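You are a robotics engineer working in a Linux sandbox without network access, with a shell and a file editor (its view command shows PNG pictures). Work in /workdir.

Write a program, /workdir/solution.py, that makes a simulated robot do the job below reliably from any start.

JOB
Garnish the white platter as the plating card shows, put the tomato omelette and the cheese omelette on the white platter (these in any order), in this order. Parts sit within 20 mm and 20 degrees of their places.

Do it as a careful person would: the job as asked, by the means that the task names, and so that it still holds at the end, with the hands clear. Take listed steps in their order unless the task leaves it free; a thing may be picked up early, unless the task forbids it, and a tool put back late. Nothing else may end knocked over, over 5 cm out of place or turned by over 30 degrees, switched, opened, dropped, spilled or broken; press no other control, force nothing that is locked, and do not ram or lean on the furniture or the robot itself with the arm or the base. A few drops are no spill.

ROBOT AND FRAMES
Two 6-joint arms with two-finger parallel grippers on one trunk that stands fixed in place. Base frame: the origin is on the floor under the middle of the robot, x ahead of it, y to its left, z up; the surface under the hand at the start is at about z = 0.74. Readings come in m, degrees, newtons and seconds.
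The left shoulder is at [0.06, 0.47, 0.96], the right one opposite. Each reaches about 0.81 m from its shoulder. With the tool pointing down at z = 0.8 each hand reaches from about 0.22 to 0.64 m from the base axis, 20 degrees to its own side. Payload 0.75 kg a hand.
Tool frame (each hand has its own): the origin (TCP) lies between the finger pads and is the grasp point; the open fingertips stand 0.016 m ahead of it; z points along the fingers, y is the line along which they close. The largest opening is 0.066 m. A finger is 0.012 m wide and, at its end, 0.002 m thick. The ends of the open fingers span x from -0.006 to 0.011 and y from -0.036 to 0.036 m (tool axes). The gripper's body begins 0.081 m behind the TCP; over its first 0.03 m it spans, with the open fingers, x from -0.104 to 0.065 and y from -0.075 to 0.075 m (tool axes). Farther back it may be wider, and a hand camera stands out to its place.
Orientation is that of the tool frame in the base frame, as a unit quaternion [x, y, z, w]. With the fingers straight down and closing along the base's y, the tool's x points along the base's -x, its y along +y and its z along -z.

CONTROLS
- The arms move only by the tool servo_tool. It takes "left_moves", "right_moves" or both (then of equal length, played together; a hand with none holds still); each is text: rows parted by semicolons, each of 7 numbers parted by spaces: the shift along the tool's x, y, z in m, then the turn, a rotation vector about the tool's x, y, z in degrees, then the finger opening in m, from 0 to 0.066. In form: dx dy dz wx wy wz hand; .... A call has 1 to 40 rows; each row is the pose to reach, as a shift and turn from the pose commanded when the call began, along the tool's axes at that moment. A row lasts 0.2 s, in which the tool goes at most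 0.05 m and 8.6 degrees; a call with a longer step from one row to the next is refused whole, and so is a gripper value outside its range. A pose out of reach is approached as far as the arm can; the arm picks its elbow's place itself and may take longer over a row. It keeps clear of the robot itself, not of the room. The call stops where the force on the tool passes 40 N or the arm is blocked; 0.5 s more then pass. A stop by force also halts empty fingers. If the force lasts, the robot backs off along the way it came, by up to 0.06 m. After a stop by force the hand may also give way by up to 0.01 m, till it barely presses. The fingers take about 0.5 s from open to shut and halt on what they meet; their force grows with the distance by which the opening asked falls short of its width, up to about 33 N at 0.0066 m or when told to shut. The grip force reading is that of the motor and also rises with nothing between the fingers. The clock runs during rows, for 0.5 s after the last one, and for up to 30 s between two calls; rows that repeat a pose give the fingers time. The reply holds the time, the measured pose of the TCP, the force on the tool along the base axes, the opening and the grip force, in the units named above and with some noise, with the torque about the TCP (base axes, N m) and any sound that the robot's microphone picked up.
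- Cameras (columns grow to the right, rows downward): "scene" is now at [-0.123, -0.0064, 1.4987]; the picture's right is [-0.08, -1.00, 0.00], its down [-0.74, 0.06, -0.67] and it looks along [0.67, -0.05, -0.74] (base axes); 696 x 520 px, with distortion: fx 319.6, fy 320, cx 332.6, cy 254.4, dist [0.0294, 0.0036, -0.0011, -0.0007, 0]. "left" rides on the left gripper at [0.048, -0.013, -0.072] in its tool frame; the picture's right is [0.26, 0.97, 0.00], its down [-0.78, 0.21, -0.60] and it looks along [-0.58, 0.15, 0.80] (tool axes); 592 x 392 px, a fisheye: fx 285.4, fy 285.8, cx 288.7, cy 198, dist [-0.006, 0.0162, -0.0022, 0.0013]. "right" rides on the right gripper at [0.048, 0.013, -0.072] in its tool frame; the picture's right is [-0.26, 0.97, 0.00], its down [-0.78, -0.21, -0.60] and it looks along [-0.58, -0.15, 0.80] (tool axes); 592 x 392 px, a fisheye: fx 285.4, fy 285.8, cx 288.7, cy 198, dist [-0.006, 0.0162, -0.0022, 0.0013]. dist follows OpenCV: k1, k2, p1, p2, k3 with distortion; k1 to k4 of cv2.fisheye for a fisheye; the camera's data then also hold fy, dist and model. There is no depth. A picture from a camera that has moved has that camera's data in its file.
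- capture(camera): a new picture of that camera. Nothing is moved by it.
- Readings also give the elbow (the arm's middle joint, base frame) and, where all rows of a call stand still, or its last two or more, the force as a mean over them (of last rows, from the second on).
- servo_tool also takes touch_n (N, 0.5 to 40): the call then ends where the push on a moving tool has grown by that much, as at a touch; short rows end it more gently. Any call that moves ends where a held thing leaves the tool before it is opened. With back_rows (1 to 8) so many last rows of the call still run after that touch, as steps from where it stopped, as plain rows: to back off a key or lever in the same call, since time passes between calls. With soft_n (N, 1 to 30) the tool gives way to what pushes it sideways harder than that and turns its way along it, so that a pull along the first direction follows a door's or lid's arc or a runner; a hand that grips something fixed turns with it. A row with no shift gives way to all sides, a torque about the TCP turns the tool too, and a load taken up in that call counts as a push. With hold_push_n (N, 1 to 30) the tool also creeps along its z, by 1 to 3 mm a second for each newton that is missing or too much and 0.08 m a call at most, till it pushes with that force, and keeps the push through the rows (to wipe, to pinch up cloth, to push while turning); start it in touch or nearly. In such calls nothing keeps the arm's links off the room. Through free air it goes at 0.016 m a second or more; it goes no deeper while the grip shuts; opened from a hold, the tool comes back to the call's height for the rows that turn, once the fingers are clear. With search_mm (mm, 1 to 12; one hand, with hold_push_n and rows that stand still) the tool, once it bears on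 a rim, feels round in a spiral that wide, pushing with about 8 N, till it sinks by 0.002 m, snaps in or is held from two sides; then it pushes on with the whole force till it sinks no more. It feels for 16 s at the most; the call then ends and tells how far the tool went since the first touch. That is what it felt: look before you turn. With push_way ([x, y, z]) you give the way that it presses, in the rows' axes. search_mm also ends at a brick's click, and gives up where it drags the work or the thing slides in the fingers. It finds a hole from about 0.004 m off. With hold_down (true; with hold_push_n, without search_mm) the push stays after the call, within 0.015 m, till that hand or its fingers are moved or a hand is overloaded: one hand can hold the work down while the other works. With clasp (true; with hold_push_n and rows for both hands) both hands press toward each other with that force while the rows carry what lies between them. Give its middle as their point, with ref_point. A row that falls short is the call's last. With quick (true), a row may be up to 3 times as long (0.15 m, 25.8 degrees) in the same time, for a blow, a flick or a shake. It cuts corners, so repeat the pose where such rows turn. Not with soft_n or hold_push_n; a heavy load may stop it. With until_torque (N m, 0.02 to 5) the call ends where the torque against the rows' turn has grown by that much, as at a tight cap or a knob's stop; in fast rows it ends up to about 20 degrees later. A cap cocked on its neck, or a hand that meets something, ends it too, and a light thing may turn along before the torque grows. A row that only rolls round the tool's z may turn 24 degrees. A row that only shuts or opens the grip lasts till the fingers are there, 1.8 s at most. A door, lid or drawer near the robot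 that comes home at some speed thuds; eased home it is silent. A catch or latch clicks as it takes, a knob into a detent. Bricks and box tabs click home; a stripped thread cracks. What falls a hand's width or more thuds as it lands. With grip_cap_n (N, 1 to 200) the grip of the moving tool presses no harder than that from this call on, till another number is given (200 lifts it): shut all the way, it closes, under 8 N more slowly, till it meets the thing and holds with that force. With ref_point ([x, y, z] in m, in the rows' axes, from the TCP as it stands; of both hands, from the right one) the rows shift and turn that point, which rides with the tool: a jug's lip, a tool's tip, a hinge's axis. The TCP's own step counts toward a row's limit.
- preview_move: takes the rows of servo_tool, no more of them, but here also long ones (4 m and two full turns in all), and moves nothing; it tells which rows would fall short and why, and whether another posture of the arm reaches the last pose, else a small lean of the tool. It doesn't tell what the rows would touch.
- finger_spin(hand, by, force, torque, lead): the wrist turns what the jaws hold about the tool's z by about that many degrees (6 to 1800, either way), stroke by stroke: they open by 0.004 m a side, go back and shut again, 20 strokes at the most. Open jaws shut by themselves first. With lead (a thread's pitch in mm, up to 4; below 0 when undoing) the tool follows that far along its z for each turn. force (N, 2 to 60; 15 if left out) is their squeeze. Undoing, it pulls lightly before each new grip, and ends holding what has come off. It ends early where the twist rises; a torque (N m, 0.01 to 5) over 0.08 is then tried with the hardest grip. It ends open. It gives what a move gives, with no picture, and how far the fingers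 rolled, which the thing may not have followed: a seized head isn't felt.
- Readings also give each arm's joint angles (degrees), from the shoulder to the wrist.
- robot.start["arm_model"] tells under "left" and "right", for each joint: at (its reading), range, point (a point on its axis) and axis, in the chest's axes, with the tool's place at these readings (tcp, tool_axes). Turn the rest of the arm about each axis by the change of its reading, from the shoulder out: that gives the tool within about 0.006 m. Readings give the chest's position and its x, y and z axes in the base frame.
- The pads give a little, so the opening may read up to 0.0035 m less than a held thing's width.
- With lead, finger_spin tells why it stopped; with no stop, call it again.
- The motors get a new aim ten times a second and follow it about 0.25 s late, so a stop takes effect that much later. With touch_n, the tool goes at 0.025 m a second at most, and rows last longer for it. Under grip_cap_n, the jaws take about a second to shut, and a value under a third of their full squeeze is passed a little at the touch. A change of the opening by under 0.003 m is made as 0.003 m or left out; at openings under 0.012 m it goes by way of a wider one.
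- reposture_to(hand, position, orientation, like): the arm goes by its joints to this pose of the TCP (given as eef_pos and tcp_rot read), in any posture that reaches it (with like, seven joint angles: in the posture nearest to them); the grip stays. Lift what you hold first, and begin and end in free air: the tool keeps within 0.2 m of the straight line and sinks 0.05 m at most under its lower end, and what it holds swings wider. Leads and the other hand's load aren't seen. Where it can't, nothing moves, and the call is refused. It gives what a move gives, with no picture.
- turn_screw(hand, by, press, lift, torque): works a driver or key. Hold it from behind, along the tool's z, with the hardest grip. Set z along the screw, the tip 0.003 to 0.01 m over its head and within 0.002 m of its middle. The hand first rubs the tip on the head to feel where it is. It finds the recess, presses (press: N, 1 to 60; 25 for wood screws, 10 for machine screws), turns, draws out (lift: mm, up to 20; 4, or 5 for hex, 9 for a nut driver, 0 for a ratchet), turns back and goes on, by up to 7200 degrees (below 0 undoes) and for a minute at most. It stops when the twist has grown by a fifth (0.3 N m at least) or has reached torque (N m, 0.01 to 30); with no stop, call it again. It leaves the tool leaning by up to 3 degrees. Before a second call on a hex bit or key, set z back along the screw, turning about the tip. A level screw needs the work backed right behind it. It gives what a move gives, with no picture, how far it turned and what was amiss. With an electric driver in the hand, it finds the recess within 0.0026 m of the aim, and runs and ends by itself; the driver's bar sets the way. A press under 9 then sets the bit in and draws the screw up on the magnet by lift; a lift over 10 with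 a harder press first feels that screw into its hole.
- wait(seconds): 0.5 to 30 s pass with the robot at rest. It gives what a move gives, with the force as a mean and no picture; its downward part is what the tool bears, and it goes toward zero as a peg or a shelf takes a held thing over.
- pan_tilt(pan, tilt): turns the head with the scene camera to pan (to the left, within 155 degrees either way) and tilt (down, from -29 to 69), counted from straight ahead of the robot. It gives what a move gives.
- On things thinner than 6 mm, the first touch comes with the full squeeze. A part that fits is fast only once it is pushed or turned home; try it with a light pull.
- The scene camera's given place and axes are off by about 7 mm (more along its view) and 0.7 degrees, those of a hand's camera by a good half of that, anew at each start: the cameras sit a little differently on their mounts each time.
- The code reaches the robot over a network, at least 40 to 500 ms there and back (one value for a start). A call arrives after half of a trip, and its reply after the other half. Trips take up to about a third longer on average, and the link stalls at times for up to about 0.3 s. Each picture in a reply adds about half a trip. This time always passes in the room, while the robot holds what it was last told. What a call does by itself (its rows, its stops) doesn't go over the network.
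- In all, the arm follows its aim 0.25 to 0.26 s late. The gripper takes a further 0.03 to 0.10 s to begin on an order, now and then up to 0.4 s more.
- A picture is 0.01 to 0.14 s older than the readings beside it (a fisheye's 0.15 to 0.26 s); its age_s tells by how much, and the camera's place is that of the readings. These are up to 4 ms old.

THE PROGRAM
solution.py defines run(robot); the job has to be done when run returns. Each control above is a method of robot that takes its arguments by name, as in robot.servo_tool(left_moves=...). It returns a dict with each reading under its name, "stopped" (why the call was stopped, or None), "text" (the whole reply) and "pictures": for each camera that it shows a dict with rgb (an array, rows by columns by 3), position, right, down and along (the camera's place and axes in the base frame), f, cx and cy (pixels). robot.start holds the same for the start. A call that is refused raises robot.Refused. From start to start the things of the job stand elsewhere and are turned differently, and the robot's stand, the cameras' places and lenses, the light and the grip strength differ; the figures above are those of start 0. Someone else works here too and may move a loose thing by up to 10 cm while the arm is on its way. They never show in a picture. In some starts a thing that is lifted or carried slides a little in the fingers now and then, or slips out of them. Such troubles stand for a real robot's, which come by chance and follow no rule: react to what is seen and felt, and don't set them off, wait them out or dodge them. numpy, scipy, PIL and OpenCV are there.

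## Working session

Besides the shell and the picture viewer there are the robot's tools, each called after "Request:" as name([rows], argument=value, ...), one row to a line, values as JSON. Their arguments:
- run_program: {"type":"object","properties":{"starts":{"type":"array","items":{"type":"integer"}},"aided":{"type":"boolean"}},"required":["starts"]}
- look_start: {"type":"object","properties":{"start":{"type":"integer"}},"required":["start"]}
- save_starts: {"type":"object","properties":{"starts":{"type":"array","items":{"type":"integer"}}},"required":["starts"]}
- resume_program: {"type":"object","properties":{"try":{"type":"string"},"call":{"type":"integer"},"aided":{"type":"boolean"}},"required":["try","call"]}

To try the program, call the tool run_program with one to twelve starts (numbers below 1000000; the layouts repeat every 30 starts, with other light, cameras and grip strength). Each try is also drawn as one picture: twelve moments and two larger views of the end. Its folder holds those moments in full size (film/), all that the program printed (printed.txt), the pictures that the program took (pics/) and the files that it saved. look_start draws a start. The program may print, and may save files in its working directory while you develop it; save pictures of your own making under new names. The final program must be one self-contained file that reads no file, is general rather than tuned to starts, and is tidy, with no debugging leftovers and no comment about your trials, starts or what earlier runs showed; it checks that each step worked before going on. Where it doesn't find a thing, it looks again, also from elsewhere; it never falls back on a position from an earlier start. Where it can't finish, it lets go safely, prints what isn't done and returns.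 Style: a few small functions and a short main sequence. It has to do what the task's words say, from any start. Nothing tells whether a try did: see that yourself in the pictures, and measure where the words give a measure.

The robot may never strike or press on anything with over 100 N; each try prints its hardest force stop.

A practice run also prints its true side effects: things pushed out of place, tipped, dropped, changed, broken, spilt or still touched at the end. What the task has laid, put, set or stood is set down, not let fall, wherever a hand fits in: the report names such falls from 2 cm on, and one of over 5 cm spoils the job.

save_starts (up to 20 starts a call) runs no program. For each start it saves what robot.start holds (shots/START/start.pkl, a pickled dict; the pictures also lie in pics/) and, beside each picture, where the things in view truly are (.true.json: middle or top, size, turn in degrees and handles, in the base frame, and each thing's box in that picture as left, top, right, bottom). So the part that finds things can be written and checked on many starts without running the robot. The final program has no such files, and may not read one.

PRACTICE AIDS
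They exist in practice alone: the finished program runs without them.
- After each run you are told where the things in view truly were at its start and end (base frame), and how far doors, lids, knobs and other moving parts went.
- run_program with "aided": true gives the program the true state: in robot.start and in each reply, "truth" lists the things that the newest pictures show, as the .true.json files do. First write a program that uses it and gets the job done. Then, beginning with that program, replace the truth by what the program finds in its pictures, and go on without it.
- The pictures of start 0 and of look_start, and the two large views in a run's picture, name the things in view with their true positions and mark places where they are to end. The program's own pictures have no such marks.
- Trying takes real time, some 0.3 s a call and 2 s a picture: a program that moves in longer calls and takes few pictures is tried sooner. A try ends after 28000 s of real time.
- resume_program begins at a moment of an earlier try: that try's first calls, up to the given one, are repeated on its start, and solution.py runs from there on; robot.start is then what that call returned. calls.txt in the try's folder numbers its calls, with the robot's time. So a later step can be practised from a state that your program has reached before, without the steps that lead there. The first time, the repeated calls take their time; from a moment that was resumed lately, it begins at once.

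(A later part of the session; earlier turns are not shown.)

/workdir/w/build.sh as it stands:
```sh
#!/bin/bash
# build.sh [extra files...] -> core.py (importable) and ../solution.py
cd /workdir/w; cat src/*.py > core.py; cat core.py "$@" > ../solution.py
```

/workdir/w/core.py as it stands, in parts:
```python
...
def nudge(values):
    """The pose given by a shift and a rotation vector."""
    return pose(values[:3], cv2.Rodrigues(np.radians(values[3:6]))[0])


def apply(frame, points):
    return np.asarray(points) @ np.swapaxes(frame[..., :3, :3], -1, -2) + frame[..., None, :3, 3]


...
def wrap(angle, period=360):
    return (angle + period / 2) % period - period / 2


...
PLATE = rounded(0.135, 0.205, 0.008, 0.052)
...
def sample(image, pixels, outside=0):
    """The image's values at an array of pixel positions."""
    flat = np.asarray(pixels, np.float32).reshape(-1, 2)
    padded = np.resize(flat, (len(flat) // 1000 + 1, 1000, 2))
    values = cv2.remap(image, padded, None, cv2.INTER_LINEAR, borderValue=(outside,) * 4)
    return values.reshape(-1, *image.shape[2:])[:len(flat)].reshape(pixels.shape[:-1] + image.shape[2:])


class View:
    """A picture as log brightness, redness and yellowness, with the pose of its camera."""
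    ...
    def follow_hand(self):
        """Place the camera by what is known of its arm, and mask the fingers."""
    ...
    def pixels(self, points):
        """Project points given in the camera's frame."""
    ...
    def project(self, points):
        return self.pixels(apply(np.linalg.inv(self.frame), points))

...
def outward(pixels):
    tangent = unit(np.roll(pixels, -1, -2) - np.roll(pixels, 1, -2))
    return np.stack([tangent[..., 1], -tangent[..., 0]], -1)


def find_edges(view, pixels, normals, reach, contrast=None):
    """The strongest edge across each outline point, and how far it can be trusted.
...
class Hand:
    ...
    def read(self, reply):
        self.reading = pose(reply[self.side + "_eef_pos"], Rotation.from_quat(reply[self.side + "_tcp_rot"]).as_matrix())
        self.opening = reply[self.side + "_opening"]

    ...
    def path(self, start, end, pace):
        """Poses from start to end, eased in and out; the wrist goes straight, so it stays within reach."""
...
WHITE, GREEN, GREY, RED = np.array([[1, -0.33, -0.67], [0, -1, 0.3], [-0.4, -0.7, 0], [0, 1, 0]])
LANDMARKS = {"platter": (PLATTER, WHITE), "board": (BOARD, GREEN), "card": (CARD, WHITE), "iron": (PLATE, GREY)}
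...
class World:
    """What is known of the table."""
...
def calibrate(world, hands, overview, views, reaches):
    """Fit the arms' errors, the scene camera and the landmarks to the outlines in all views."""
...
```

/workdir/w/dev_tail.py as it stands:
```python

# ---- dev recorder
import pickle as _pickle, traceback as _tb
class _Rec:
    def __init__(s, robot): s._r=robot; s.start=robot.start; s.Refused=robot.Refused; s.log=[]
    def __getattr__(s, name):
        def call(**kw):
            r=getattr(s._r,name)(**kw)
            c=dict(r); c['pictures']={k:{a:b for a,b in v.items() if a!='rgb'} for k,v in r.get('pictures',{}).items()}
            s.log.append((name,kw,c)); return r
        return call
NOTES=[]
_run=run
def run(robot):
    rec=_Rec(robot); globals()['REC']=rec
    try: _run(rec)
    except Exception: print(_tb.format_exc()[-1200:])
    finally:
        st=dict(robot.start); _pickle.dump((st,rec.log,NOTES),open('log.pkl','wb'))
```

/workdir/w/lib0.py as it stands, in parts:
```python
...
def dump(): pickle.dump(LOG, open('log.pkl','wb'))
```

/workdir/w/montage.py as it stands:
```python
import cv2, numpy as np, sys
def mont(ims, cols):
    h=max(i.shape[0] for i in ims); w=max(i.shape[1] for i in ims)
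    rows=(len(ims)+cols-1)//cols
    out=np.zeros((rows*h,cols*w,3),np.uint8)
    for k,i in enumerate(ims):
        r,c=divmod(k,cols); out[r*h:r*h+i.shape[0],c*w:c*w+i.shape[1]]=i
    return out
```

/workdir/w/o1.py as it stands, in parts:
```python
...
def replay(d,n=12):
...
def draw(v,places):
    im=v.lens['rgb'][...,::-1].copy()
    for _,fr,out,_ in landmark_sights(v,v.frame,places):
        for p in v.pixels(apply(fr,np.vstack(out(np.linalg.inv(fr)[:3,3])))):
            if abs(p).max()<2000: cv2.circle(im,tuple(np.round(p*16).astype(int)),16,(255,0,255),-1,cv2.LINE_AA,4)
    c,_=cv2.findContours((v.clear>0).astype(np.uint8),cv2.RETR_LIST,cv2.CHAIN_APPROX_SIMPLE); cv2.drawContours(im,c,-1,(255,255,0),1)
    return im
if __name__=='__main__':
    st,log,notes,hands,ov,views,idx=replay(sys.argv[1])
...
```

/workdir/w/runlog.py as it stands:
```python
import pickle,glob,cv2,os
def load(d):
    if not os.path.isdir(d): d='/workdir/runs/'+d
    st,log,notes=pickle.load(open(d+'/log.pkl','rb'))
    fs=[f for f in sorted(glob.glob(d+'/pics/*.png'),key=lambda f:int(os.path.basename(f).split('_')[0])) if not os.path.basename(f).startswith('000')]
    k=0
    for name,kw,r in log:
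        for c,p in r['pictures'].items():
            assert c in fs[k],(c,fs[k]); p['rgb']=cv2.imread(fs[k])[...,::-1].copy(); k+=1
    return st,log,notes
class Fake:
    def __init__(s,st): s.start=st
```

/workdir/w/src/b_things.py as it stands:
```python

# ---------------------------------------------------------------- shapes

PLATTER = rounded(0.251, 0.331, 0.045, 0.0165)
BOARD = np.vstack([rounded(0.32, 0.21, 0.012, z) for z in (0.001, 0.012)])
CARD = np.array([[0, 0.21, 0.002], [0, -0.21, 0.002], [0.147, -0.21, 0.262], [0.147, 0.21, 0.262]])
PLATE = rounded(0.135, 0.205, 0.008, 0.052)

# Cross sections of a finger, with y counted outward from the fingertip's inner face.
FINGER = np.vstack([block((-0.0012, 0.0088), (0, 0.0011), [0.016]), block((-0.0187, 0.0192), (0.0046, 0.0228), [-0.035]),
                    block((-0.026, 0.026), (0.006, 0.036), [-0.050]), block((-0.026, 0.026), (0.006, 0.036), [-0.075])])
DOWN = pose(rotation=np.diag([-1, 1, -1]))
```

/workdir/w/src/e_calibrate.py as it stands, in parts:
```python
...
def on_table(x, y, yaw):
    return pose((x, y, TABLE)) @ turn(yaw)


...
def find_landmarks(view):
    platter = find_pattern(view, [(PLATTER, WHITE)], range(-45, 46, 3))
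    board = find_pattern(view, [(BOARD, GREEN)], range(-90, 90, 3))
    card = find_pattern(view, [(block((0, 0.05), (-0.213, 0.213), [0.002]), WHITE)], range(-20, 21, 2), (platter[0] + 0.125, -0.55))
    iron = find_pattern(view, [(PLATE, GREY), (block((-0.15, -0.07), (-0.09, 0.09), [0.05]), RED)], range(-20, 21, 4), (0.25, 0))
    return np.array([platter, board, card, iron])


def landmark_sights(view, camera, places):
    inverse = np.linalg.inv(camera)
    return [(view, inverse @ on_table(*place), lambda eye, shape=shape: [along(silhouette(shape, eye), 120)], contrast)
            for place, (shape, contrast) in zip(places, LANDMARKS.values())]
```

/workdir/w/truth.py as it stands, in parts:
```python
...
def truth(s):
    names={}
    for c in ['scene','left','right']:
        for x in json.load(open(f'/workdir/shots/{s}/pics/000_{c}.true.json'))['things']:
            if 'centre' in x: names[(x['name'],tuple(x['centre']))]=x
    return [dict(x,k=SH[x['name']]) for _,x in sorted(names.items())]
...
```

```bash
cd /workdir/w; cat >> o1.py <<'EOF'
EOF
python3 - <<'EOF'
s=open('/workdir/w/o1.py').read(); s=s[:s.index("if __name__")]
s+='''
def session(d,n=15):
    st,log,notes,hands,ov,views,idx=replay(d)
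    world=World(); world.places=find_landmarks(ov); world.scene_errors=np.zeros(6)
    for h in hands: h.fingers=View(dict([v for v in views if v.hand is h][0].lens,rgb=np.max([v.lens['rgb'] for v in views[:n] if v.hand is h],0)))
    calibrate(world,hands,ov,views[:n],(40,30,20,14,10,6,4,3))
    for v in views: v.follow_hand()
    return world,hands,ov,views,[(views[idx[i]],x) for i,x in notes],st
def resid(v,places):
    out=[]
    for _,fr,o,c in landmark_sights(v,v.frame,places):
        p=v.pixels(apply(fr,o(np.linalg.inv(fr)[:3,3])[0])); n=outward(p); e,t=find_edges(v,p,n,6,c); r=((e-p)*n).sum(1)[t>.5]
        out.append('%4.1f/%4.1f(%3d)'%(np.median(r),np.median(abs(r)),len(r)) if len(r)>8 else ' '*14)
    return ' '.join(out)
if __name__=='__main__':
    world,hands,ov,views,close,st=session(sys.argv[1])
    print(world.places.round(4))
    for v in [ov]+views[:15]: print(resid(v,world.places))
    cv2.imwrite('m0.png',mont([draw(v,world.places) for v in views[:6]+[close[-1][0],close[-2][0],close[-3][0]]],3))
'''
open('/workdir/w/o1.py','w').write(s)
EOF
python3 o1.py 008_start54
```

```text
[[ 0.5042 -0.0582  3.204 ]
 [ 0.556  -0.3756  0.0768]
 [ 0.7475 -0.1003 -0.4229]
 [ 0.5634  0.2458 -0.9134]]
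 0.1/ 0.2(115) -0.4/ 0.6(103)  0.4/ 0.4(113) -0.2/ 0.3(108)
-0.2/ 0.2( 14)                                0.3/ 1.1( 77)
 0.1/ 0.2( 37) -0.9/ 1.0( 36)  0.2/ 0.3( 31)  0.1/ 1.4( 62)
 0.1/ 0.3( 74) -0.1/ 0.6( 34)  0.2/ 0.3( 49)  0.2/ 0.3( 54)
 0.5/ 0.7( 60) -0.4/ 0.4( 71) -0.1/ 0.1( 15)               
-0.0/ 0.5( 62) -0.9/ 1.2( 51) -0.1/ 0.2( 29)               
 0.1/ 0.3( 39)                 0.3/ 0.3( 21)  1.1/ 1.1( 57)
 0.1/ 0.3( 54)                -1.6/ 1.7( 21)  0.9/ 1.4( 39)
 0.3/ 0.4( 45) -0.4/ 0.6( 39) -0.4/ 0.4( 21)               
-1.0/ 1.1( 26) -0.0/ 0.1( 35)  0.0/ 0.3( 19)               
                0.0/ 0.1( 30)  0.1/ 0.4( 12)               
                0.1/ 0.2( 46)  0.3/ 0.3( 10)               
 0.2/ 0.3( 52) -0.0/ 0.2( 72) -0.2/ 0.2( 39) -0.1/ 0.9( 35)
 0.4/ 0.8( 26) -0.0/ 0.2( 61) -0.2/ 0.2( 10)               
               -0.1/ 0.2( 83)  0.5/ 0.5( 16)               
 0.9/ 1.2( 13) -0.1/ 0.2( 80)  0.0/ 0.2( 12)               
```

View /workdir/w/m0.png

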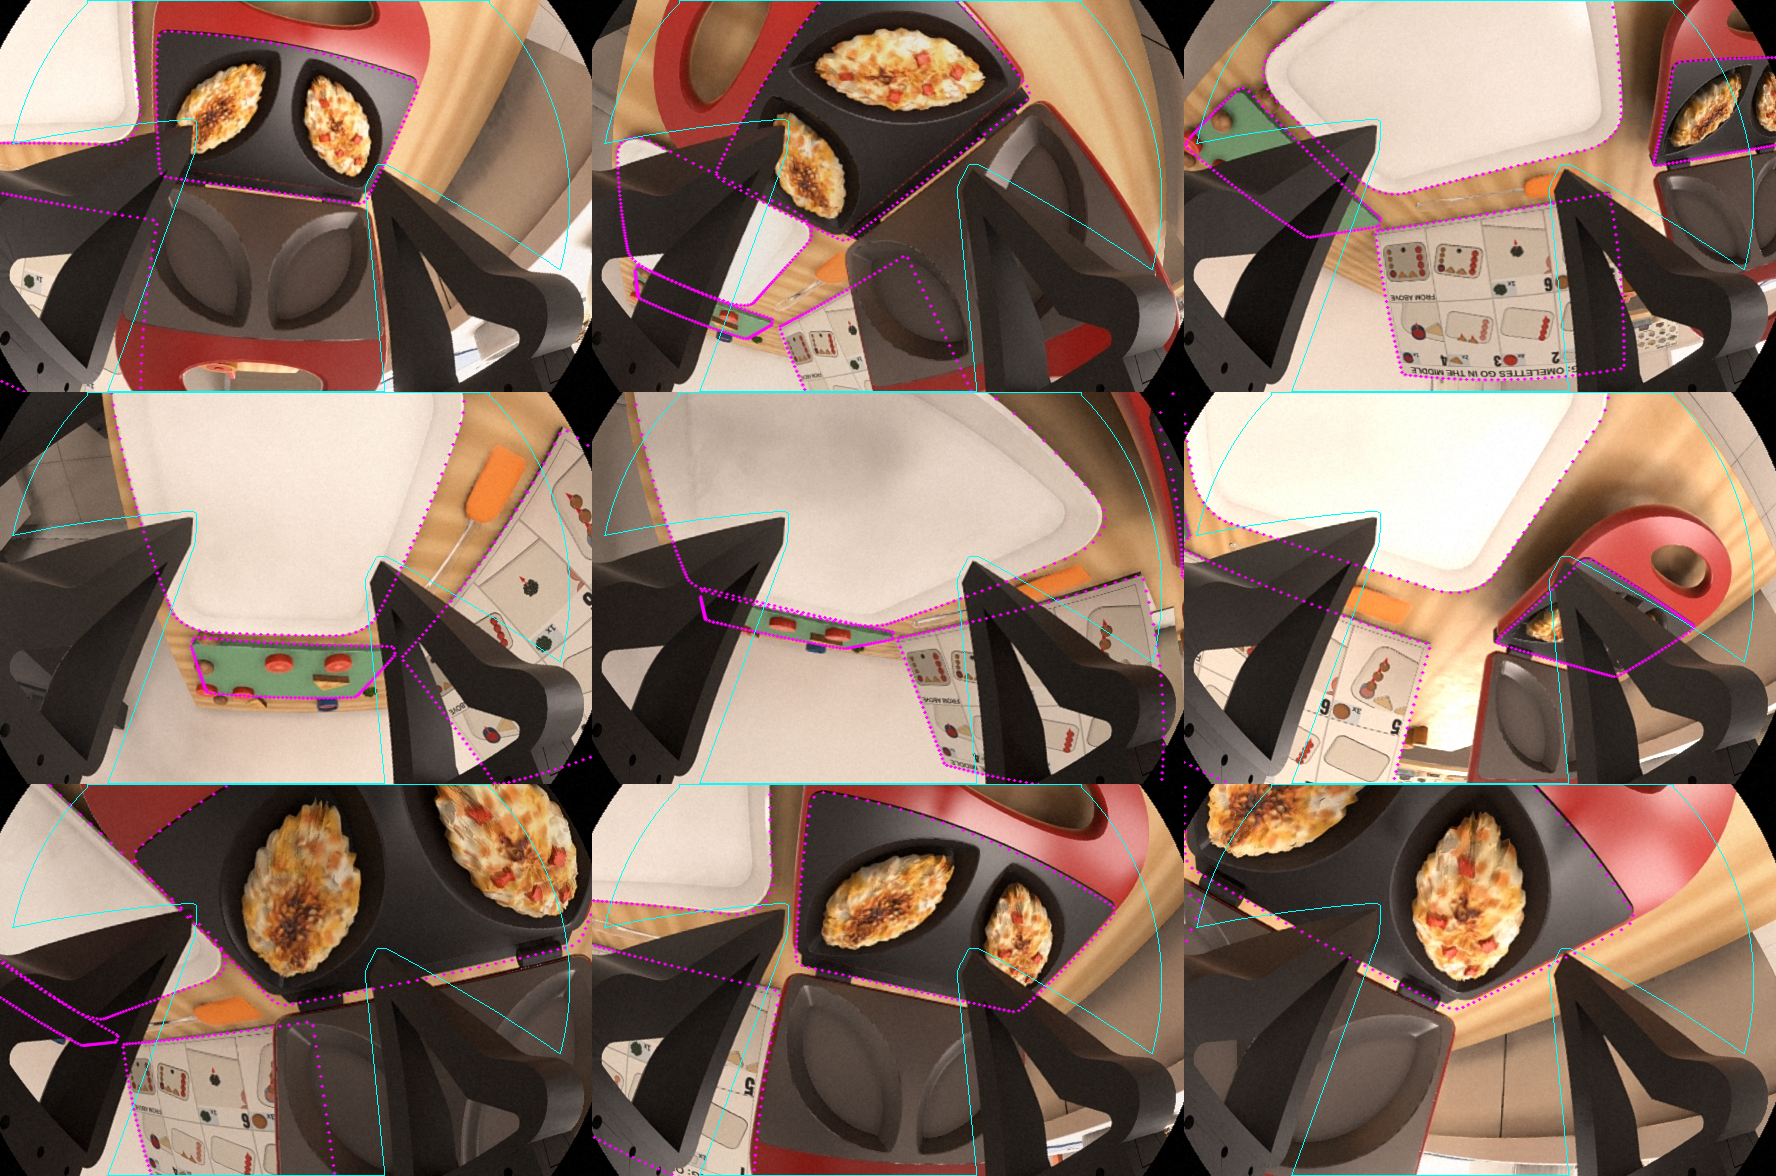

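```bash
cd /workdir/w; cat > o5.py <<'EOF'
from o1 import *
import core
core.LANDMARKS['iron']=(PLATE,0*GREY)
S=[session(d) for d in('008_start54','008_start34')]
import pickle
ims=[]
for (world,hands,ov,views,close,st),ox in zip(S,(.1,0)):
    T=[x for x in st['truth'] if x['name']=='white platter' and 'centre' in x][0]; print(world.places.round(4).tolist(),T['centre'],T['yaw'])
    vs=views[:2]+[c[0] for c in close[-4:]]
    r,c=np.indices((400,500)); 
    def rect(v,z):
        g=np.dstack([.455+ox+(200-r)*.0005,.245+(250-c)*.0005,np.full(r.shape,z)]); px=v.project(g)
        return sample(v.lens['rgb'],px).astype(np.float32),sample(v.clear,px)
    for z in np.arange(.780,.801,.002):
        R=[rect(v,z) for v in vs]; E=[]
        for im,cl in R:
            L=np.log(im+10); L=L[...,0]-L[...,1]; E.append((L-cv2.GaussianBlur(L,(0,0),6))*cv2.erode(cl,np.ones((15,15))))
        E=np.array(E); m=(r>300)&(r<340); 
        D=np.array([(lambda L:(L-cv2.GaussianBlur(L,(0,0),4))*cv2.erode(cl,np.ones((15,15))))(np.log(im.mean(2)+10))*(cv2.dilate(im.max(2),np.ones((17,17)))<110) for im,cl in R])
        print('%.3f front %.2f wells %.2f'%(z,(E.sum(0)**2)[m].sum()/(E**2).sum(0)[m].sum(),(D.sum(0)**2)[80:300,60:440].sum()/(D**2).sum(0)[80:300,60:440].sum()),end='; ')
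    for k in (0,1,2):
        im=(255*(rect(vs[k],.792)[0][...,::-1]/255)**.5).astype(np.uint8); im[::40]=im[::40]//2+60; im[:,10::40]=im[:,10::40]//2+60; ims.append(im)
cv2.imwrite('m0.png',mont(ims,3))
EOF
python3 o5.py
```

```text
[[0.5047, -0.0608, 3.0906], [0.5555, -0.3777, -0.1497], [0.7479, -0.1031, -0.5329], [0.57, 0.244, 0.0]] [0.502, -0.06, 0.748] -86.0
0.780 front 1.73 wells 1.08; 0.782 front 1.99 wells 1.18; 0.784 front 2.28 wells 1.44; 0.786 front 2.52 wells 1.89; 0.788 front 2.56 wells 2.14; 0.790 front 2.35 wells 1.74; 0.792 front 2.07 wells 1.46; 0.794 front 1.84 wells 1.28; 0.796 front 1.66 wells 1.15; 0.798 front 1.52 wells 1.16; 0.800 front 1.39 wells 1.16; [[0.4026, -0.0686, 0.535], [0.4641, -0.3677, 0.9977], [0.6495, -0.0899, 1.0304], [0.454, 0.24, 0.0]] [0.398, -0.075, 0.748] -91.0
0.780 front 1.52 wells 0.97; 0.782 front 1.60 wells 0.97; 0.784 front 1.71 wells 1.03; 0.786 front 1.85 wells 1.14; 0.788 front 1.98 wells 1.39; 0.790 front 2.07 wells 1.75; 0.792 front 2.07 wells 1.81; 0.794 front 1.97 wells 1.50; 0.796 front 1.84 wells 1.23; 0.798 front 1.70 wells 1.09; 0.800 front 1.57 wells 1.05; 
```

View /workdir/w/m0.png

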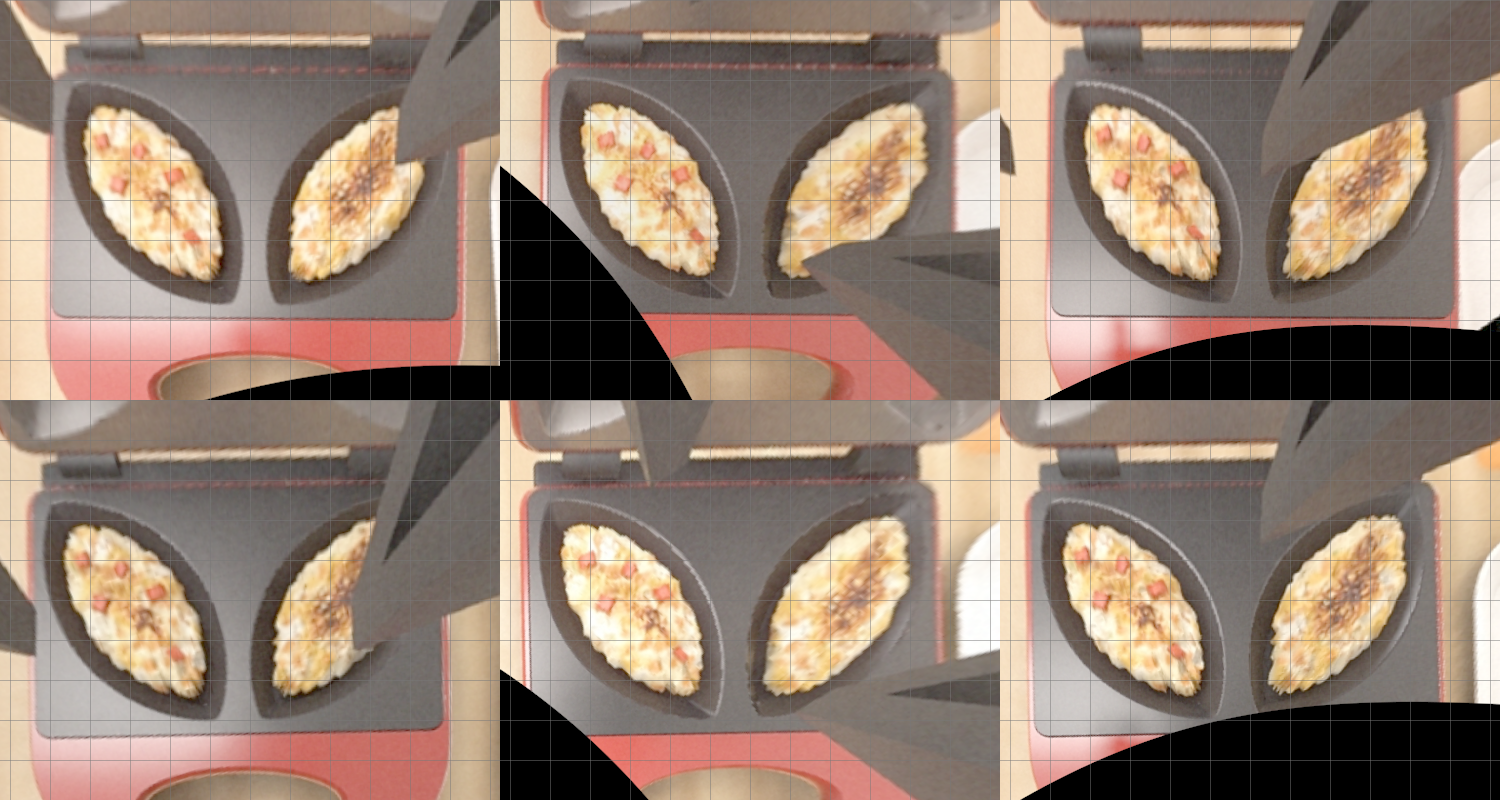

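```bash
cd /workdir/w; sed -i 's/^PLATE = .*/PLATE = np.vstack([rounded(0.124, 0.205, 0.007, z) for z in (0.047, 0.0495)])/' src/b_things.py; ./build.sh e5.py dev_tail.py; cat > o6.py <<'EOF'
from o1 import *
import pickle,os
def cached(d):
    f='/tmp/S_%s.pkl'%d
    st,log,notes,hands,ov,views,idx=replay(d); world=World()
    if not os.path.exists(f):
        w,h,*_=session(d); pickle.dump((w.places,w.scene_errors,h[0].errors,h[1].errors),open(f,'wb'))
    world.places,world.scene_errors,hands[0].errors,hands[1].errors=pickle.load(open(f,'rb'))
    ov.frame=ov.given@nudge(world.scene_errors)
    for v in views: v.follow_hand()
    T=[x for x in st['truth'] if x['name']=='white platter' and 'centre' in x][0]
    tb=[x for x in st['truth'] if 'board' in x['name']][0]
    world.gauge=lambda c:apply(world.board@np.linalg.inv(on_table(*tb['centre'][:2],wrap(tb['yaw']+90,180))),[c])[0]
    return world,hands,ov,views,[(views[idx[i]],x) for i,x in notes],st
def crop(v,c,half=80,zoom=1.3,im=None):
    p=v.project(np.array([c]))[0]; M=np.array([[zoom,0,zoom*(half-p[0])],[0,zoom,zoom*(half-p[1])]])
    return cv2.warpAffine(v.lens['rgb'][...,::-1].copy(),M,(int(2*half*zoom),)*2,flags=cv2.INTER_CUBIC),M
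if __name__=='__main__':
    ims=[]
    for d in sys.argv[1:]:
        world,hands,ov,views,close,st=cached(d)
        for v,x in close:
            if 'omel' in x['name'] or ('tomato' in x['name'] and not x['tilt']): continue
            im,_=crop(v,world.gauge(x['centre'])); cv2.putText(im,str(x['tilt']),(2,14),0,.5,(255,255,255)); ims.append(im)
    cv2.imwrite('m0.png',mont(ims,8))
EOF
python3 o6.py 008_start34 008_start54
```

```text
Traceback (most recent call last):
  File "/workdir/w/o6.py", line 21, in <module>
    world,hands,ov,views,close,st=cached(d)
                                  ~~~~~~^^^
  File "/workdir/w/o6.py", line 12, in cached
    tb=[x for x in st['truth'] if 'board' in x['name']][0]
       ~~~~~~~~~~~~~~~~~~~~~~~~~~~~~~~~~~~~~~~~~~~~~~~~^^^
IndexError: list index out of range
```

View /workdir/w/m0.png

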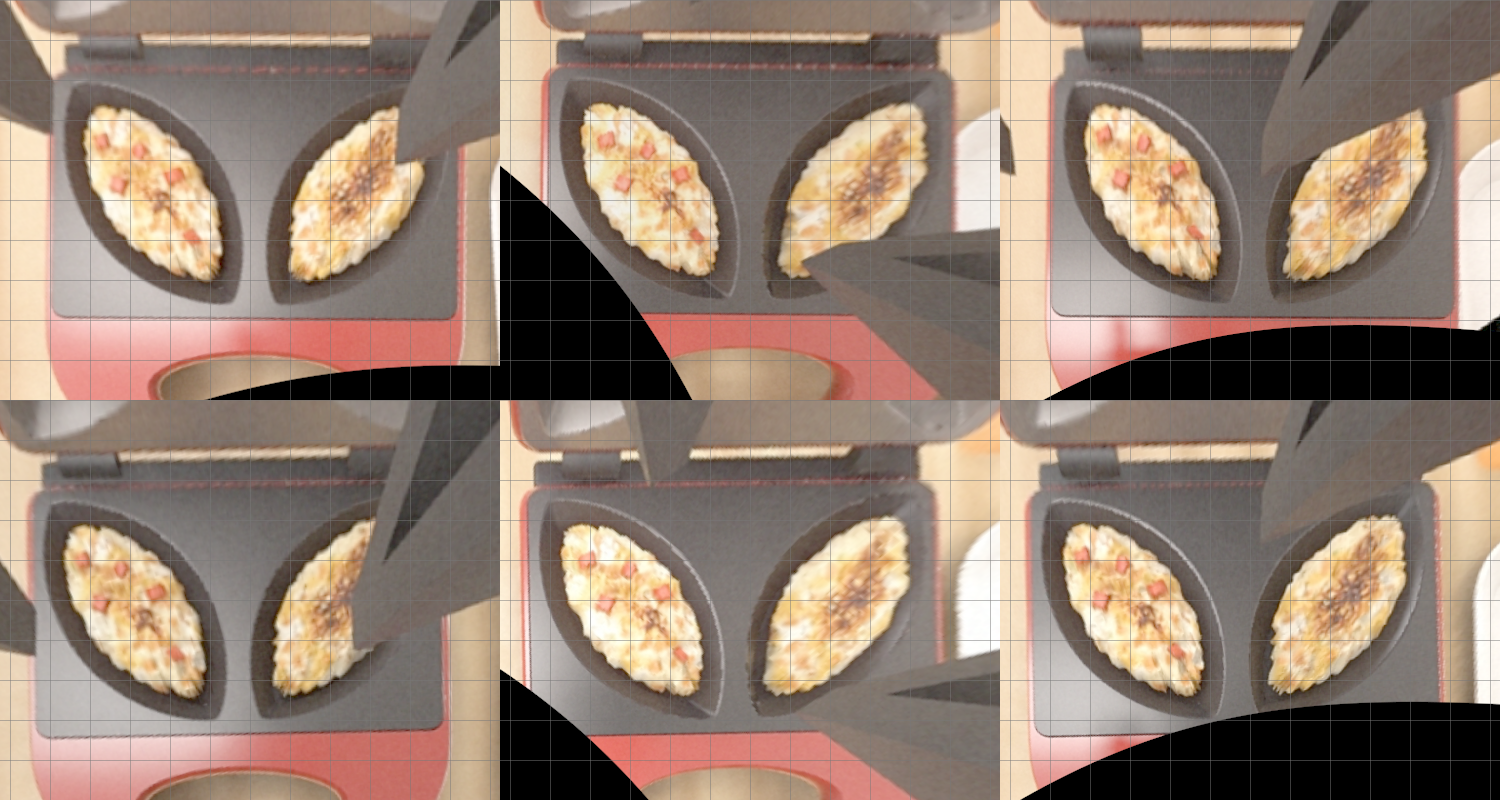

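```bash
cd /workdir/w; python3 - <<'EOF'
s=open('o6.py').read()
s=s.replace("tb=[x for x in st['truth'] if 'board' in x['name']][0]","tb=[x for x in truth(int(d.split('start')[1])%30) if x['k']=='B']; tb=tb[0] if tb else dict(centre=[[x for x in st['truth'] if 'cheese' in x['name']][0]['centre'][0],-.375],yaw=-90)").replace("import pickle,os","import pickle,os\nfrom truth import truth")
open('o6.py','w').write(s)
EOF
python3 o6.py 008_start34 008_start54 && echo ok
```

```text
ok
```

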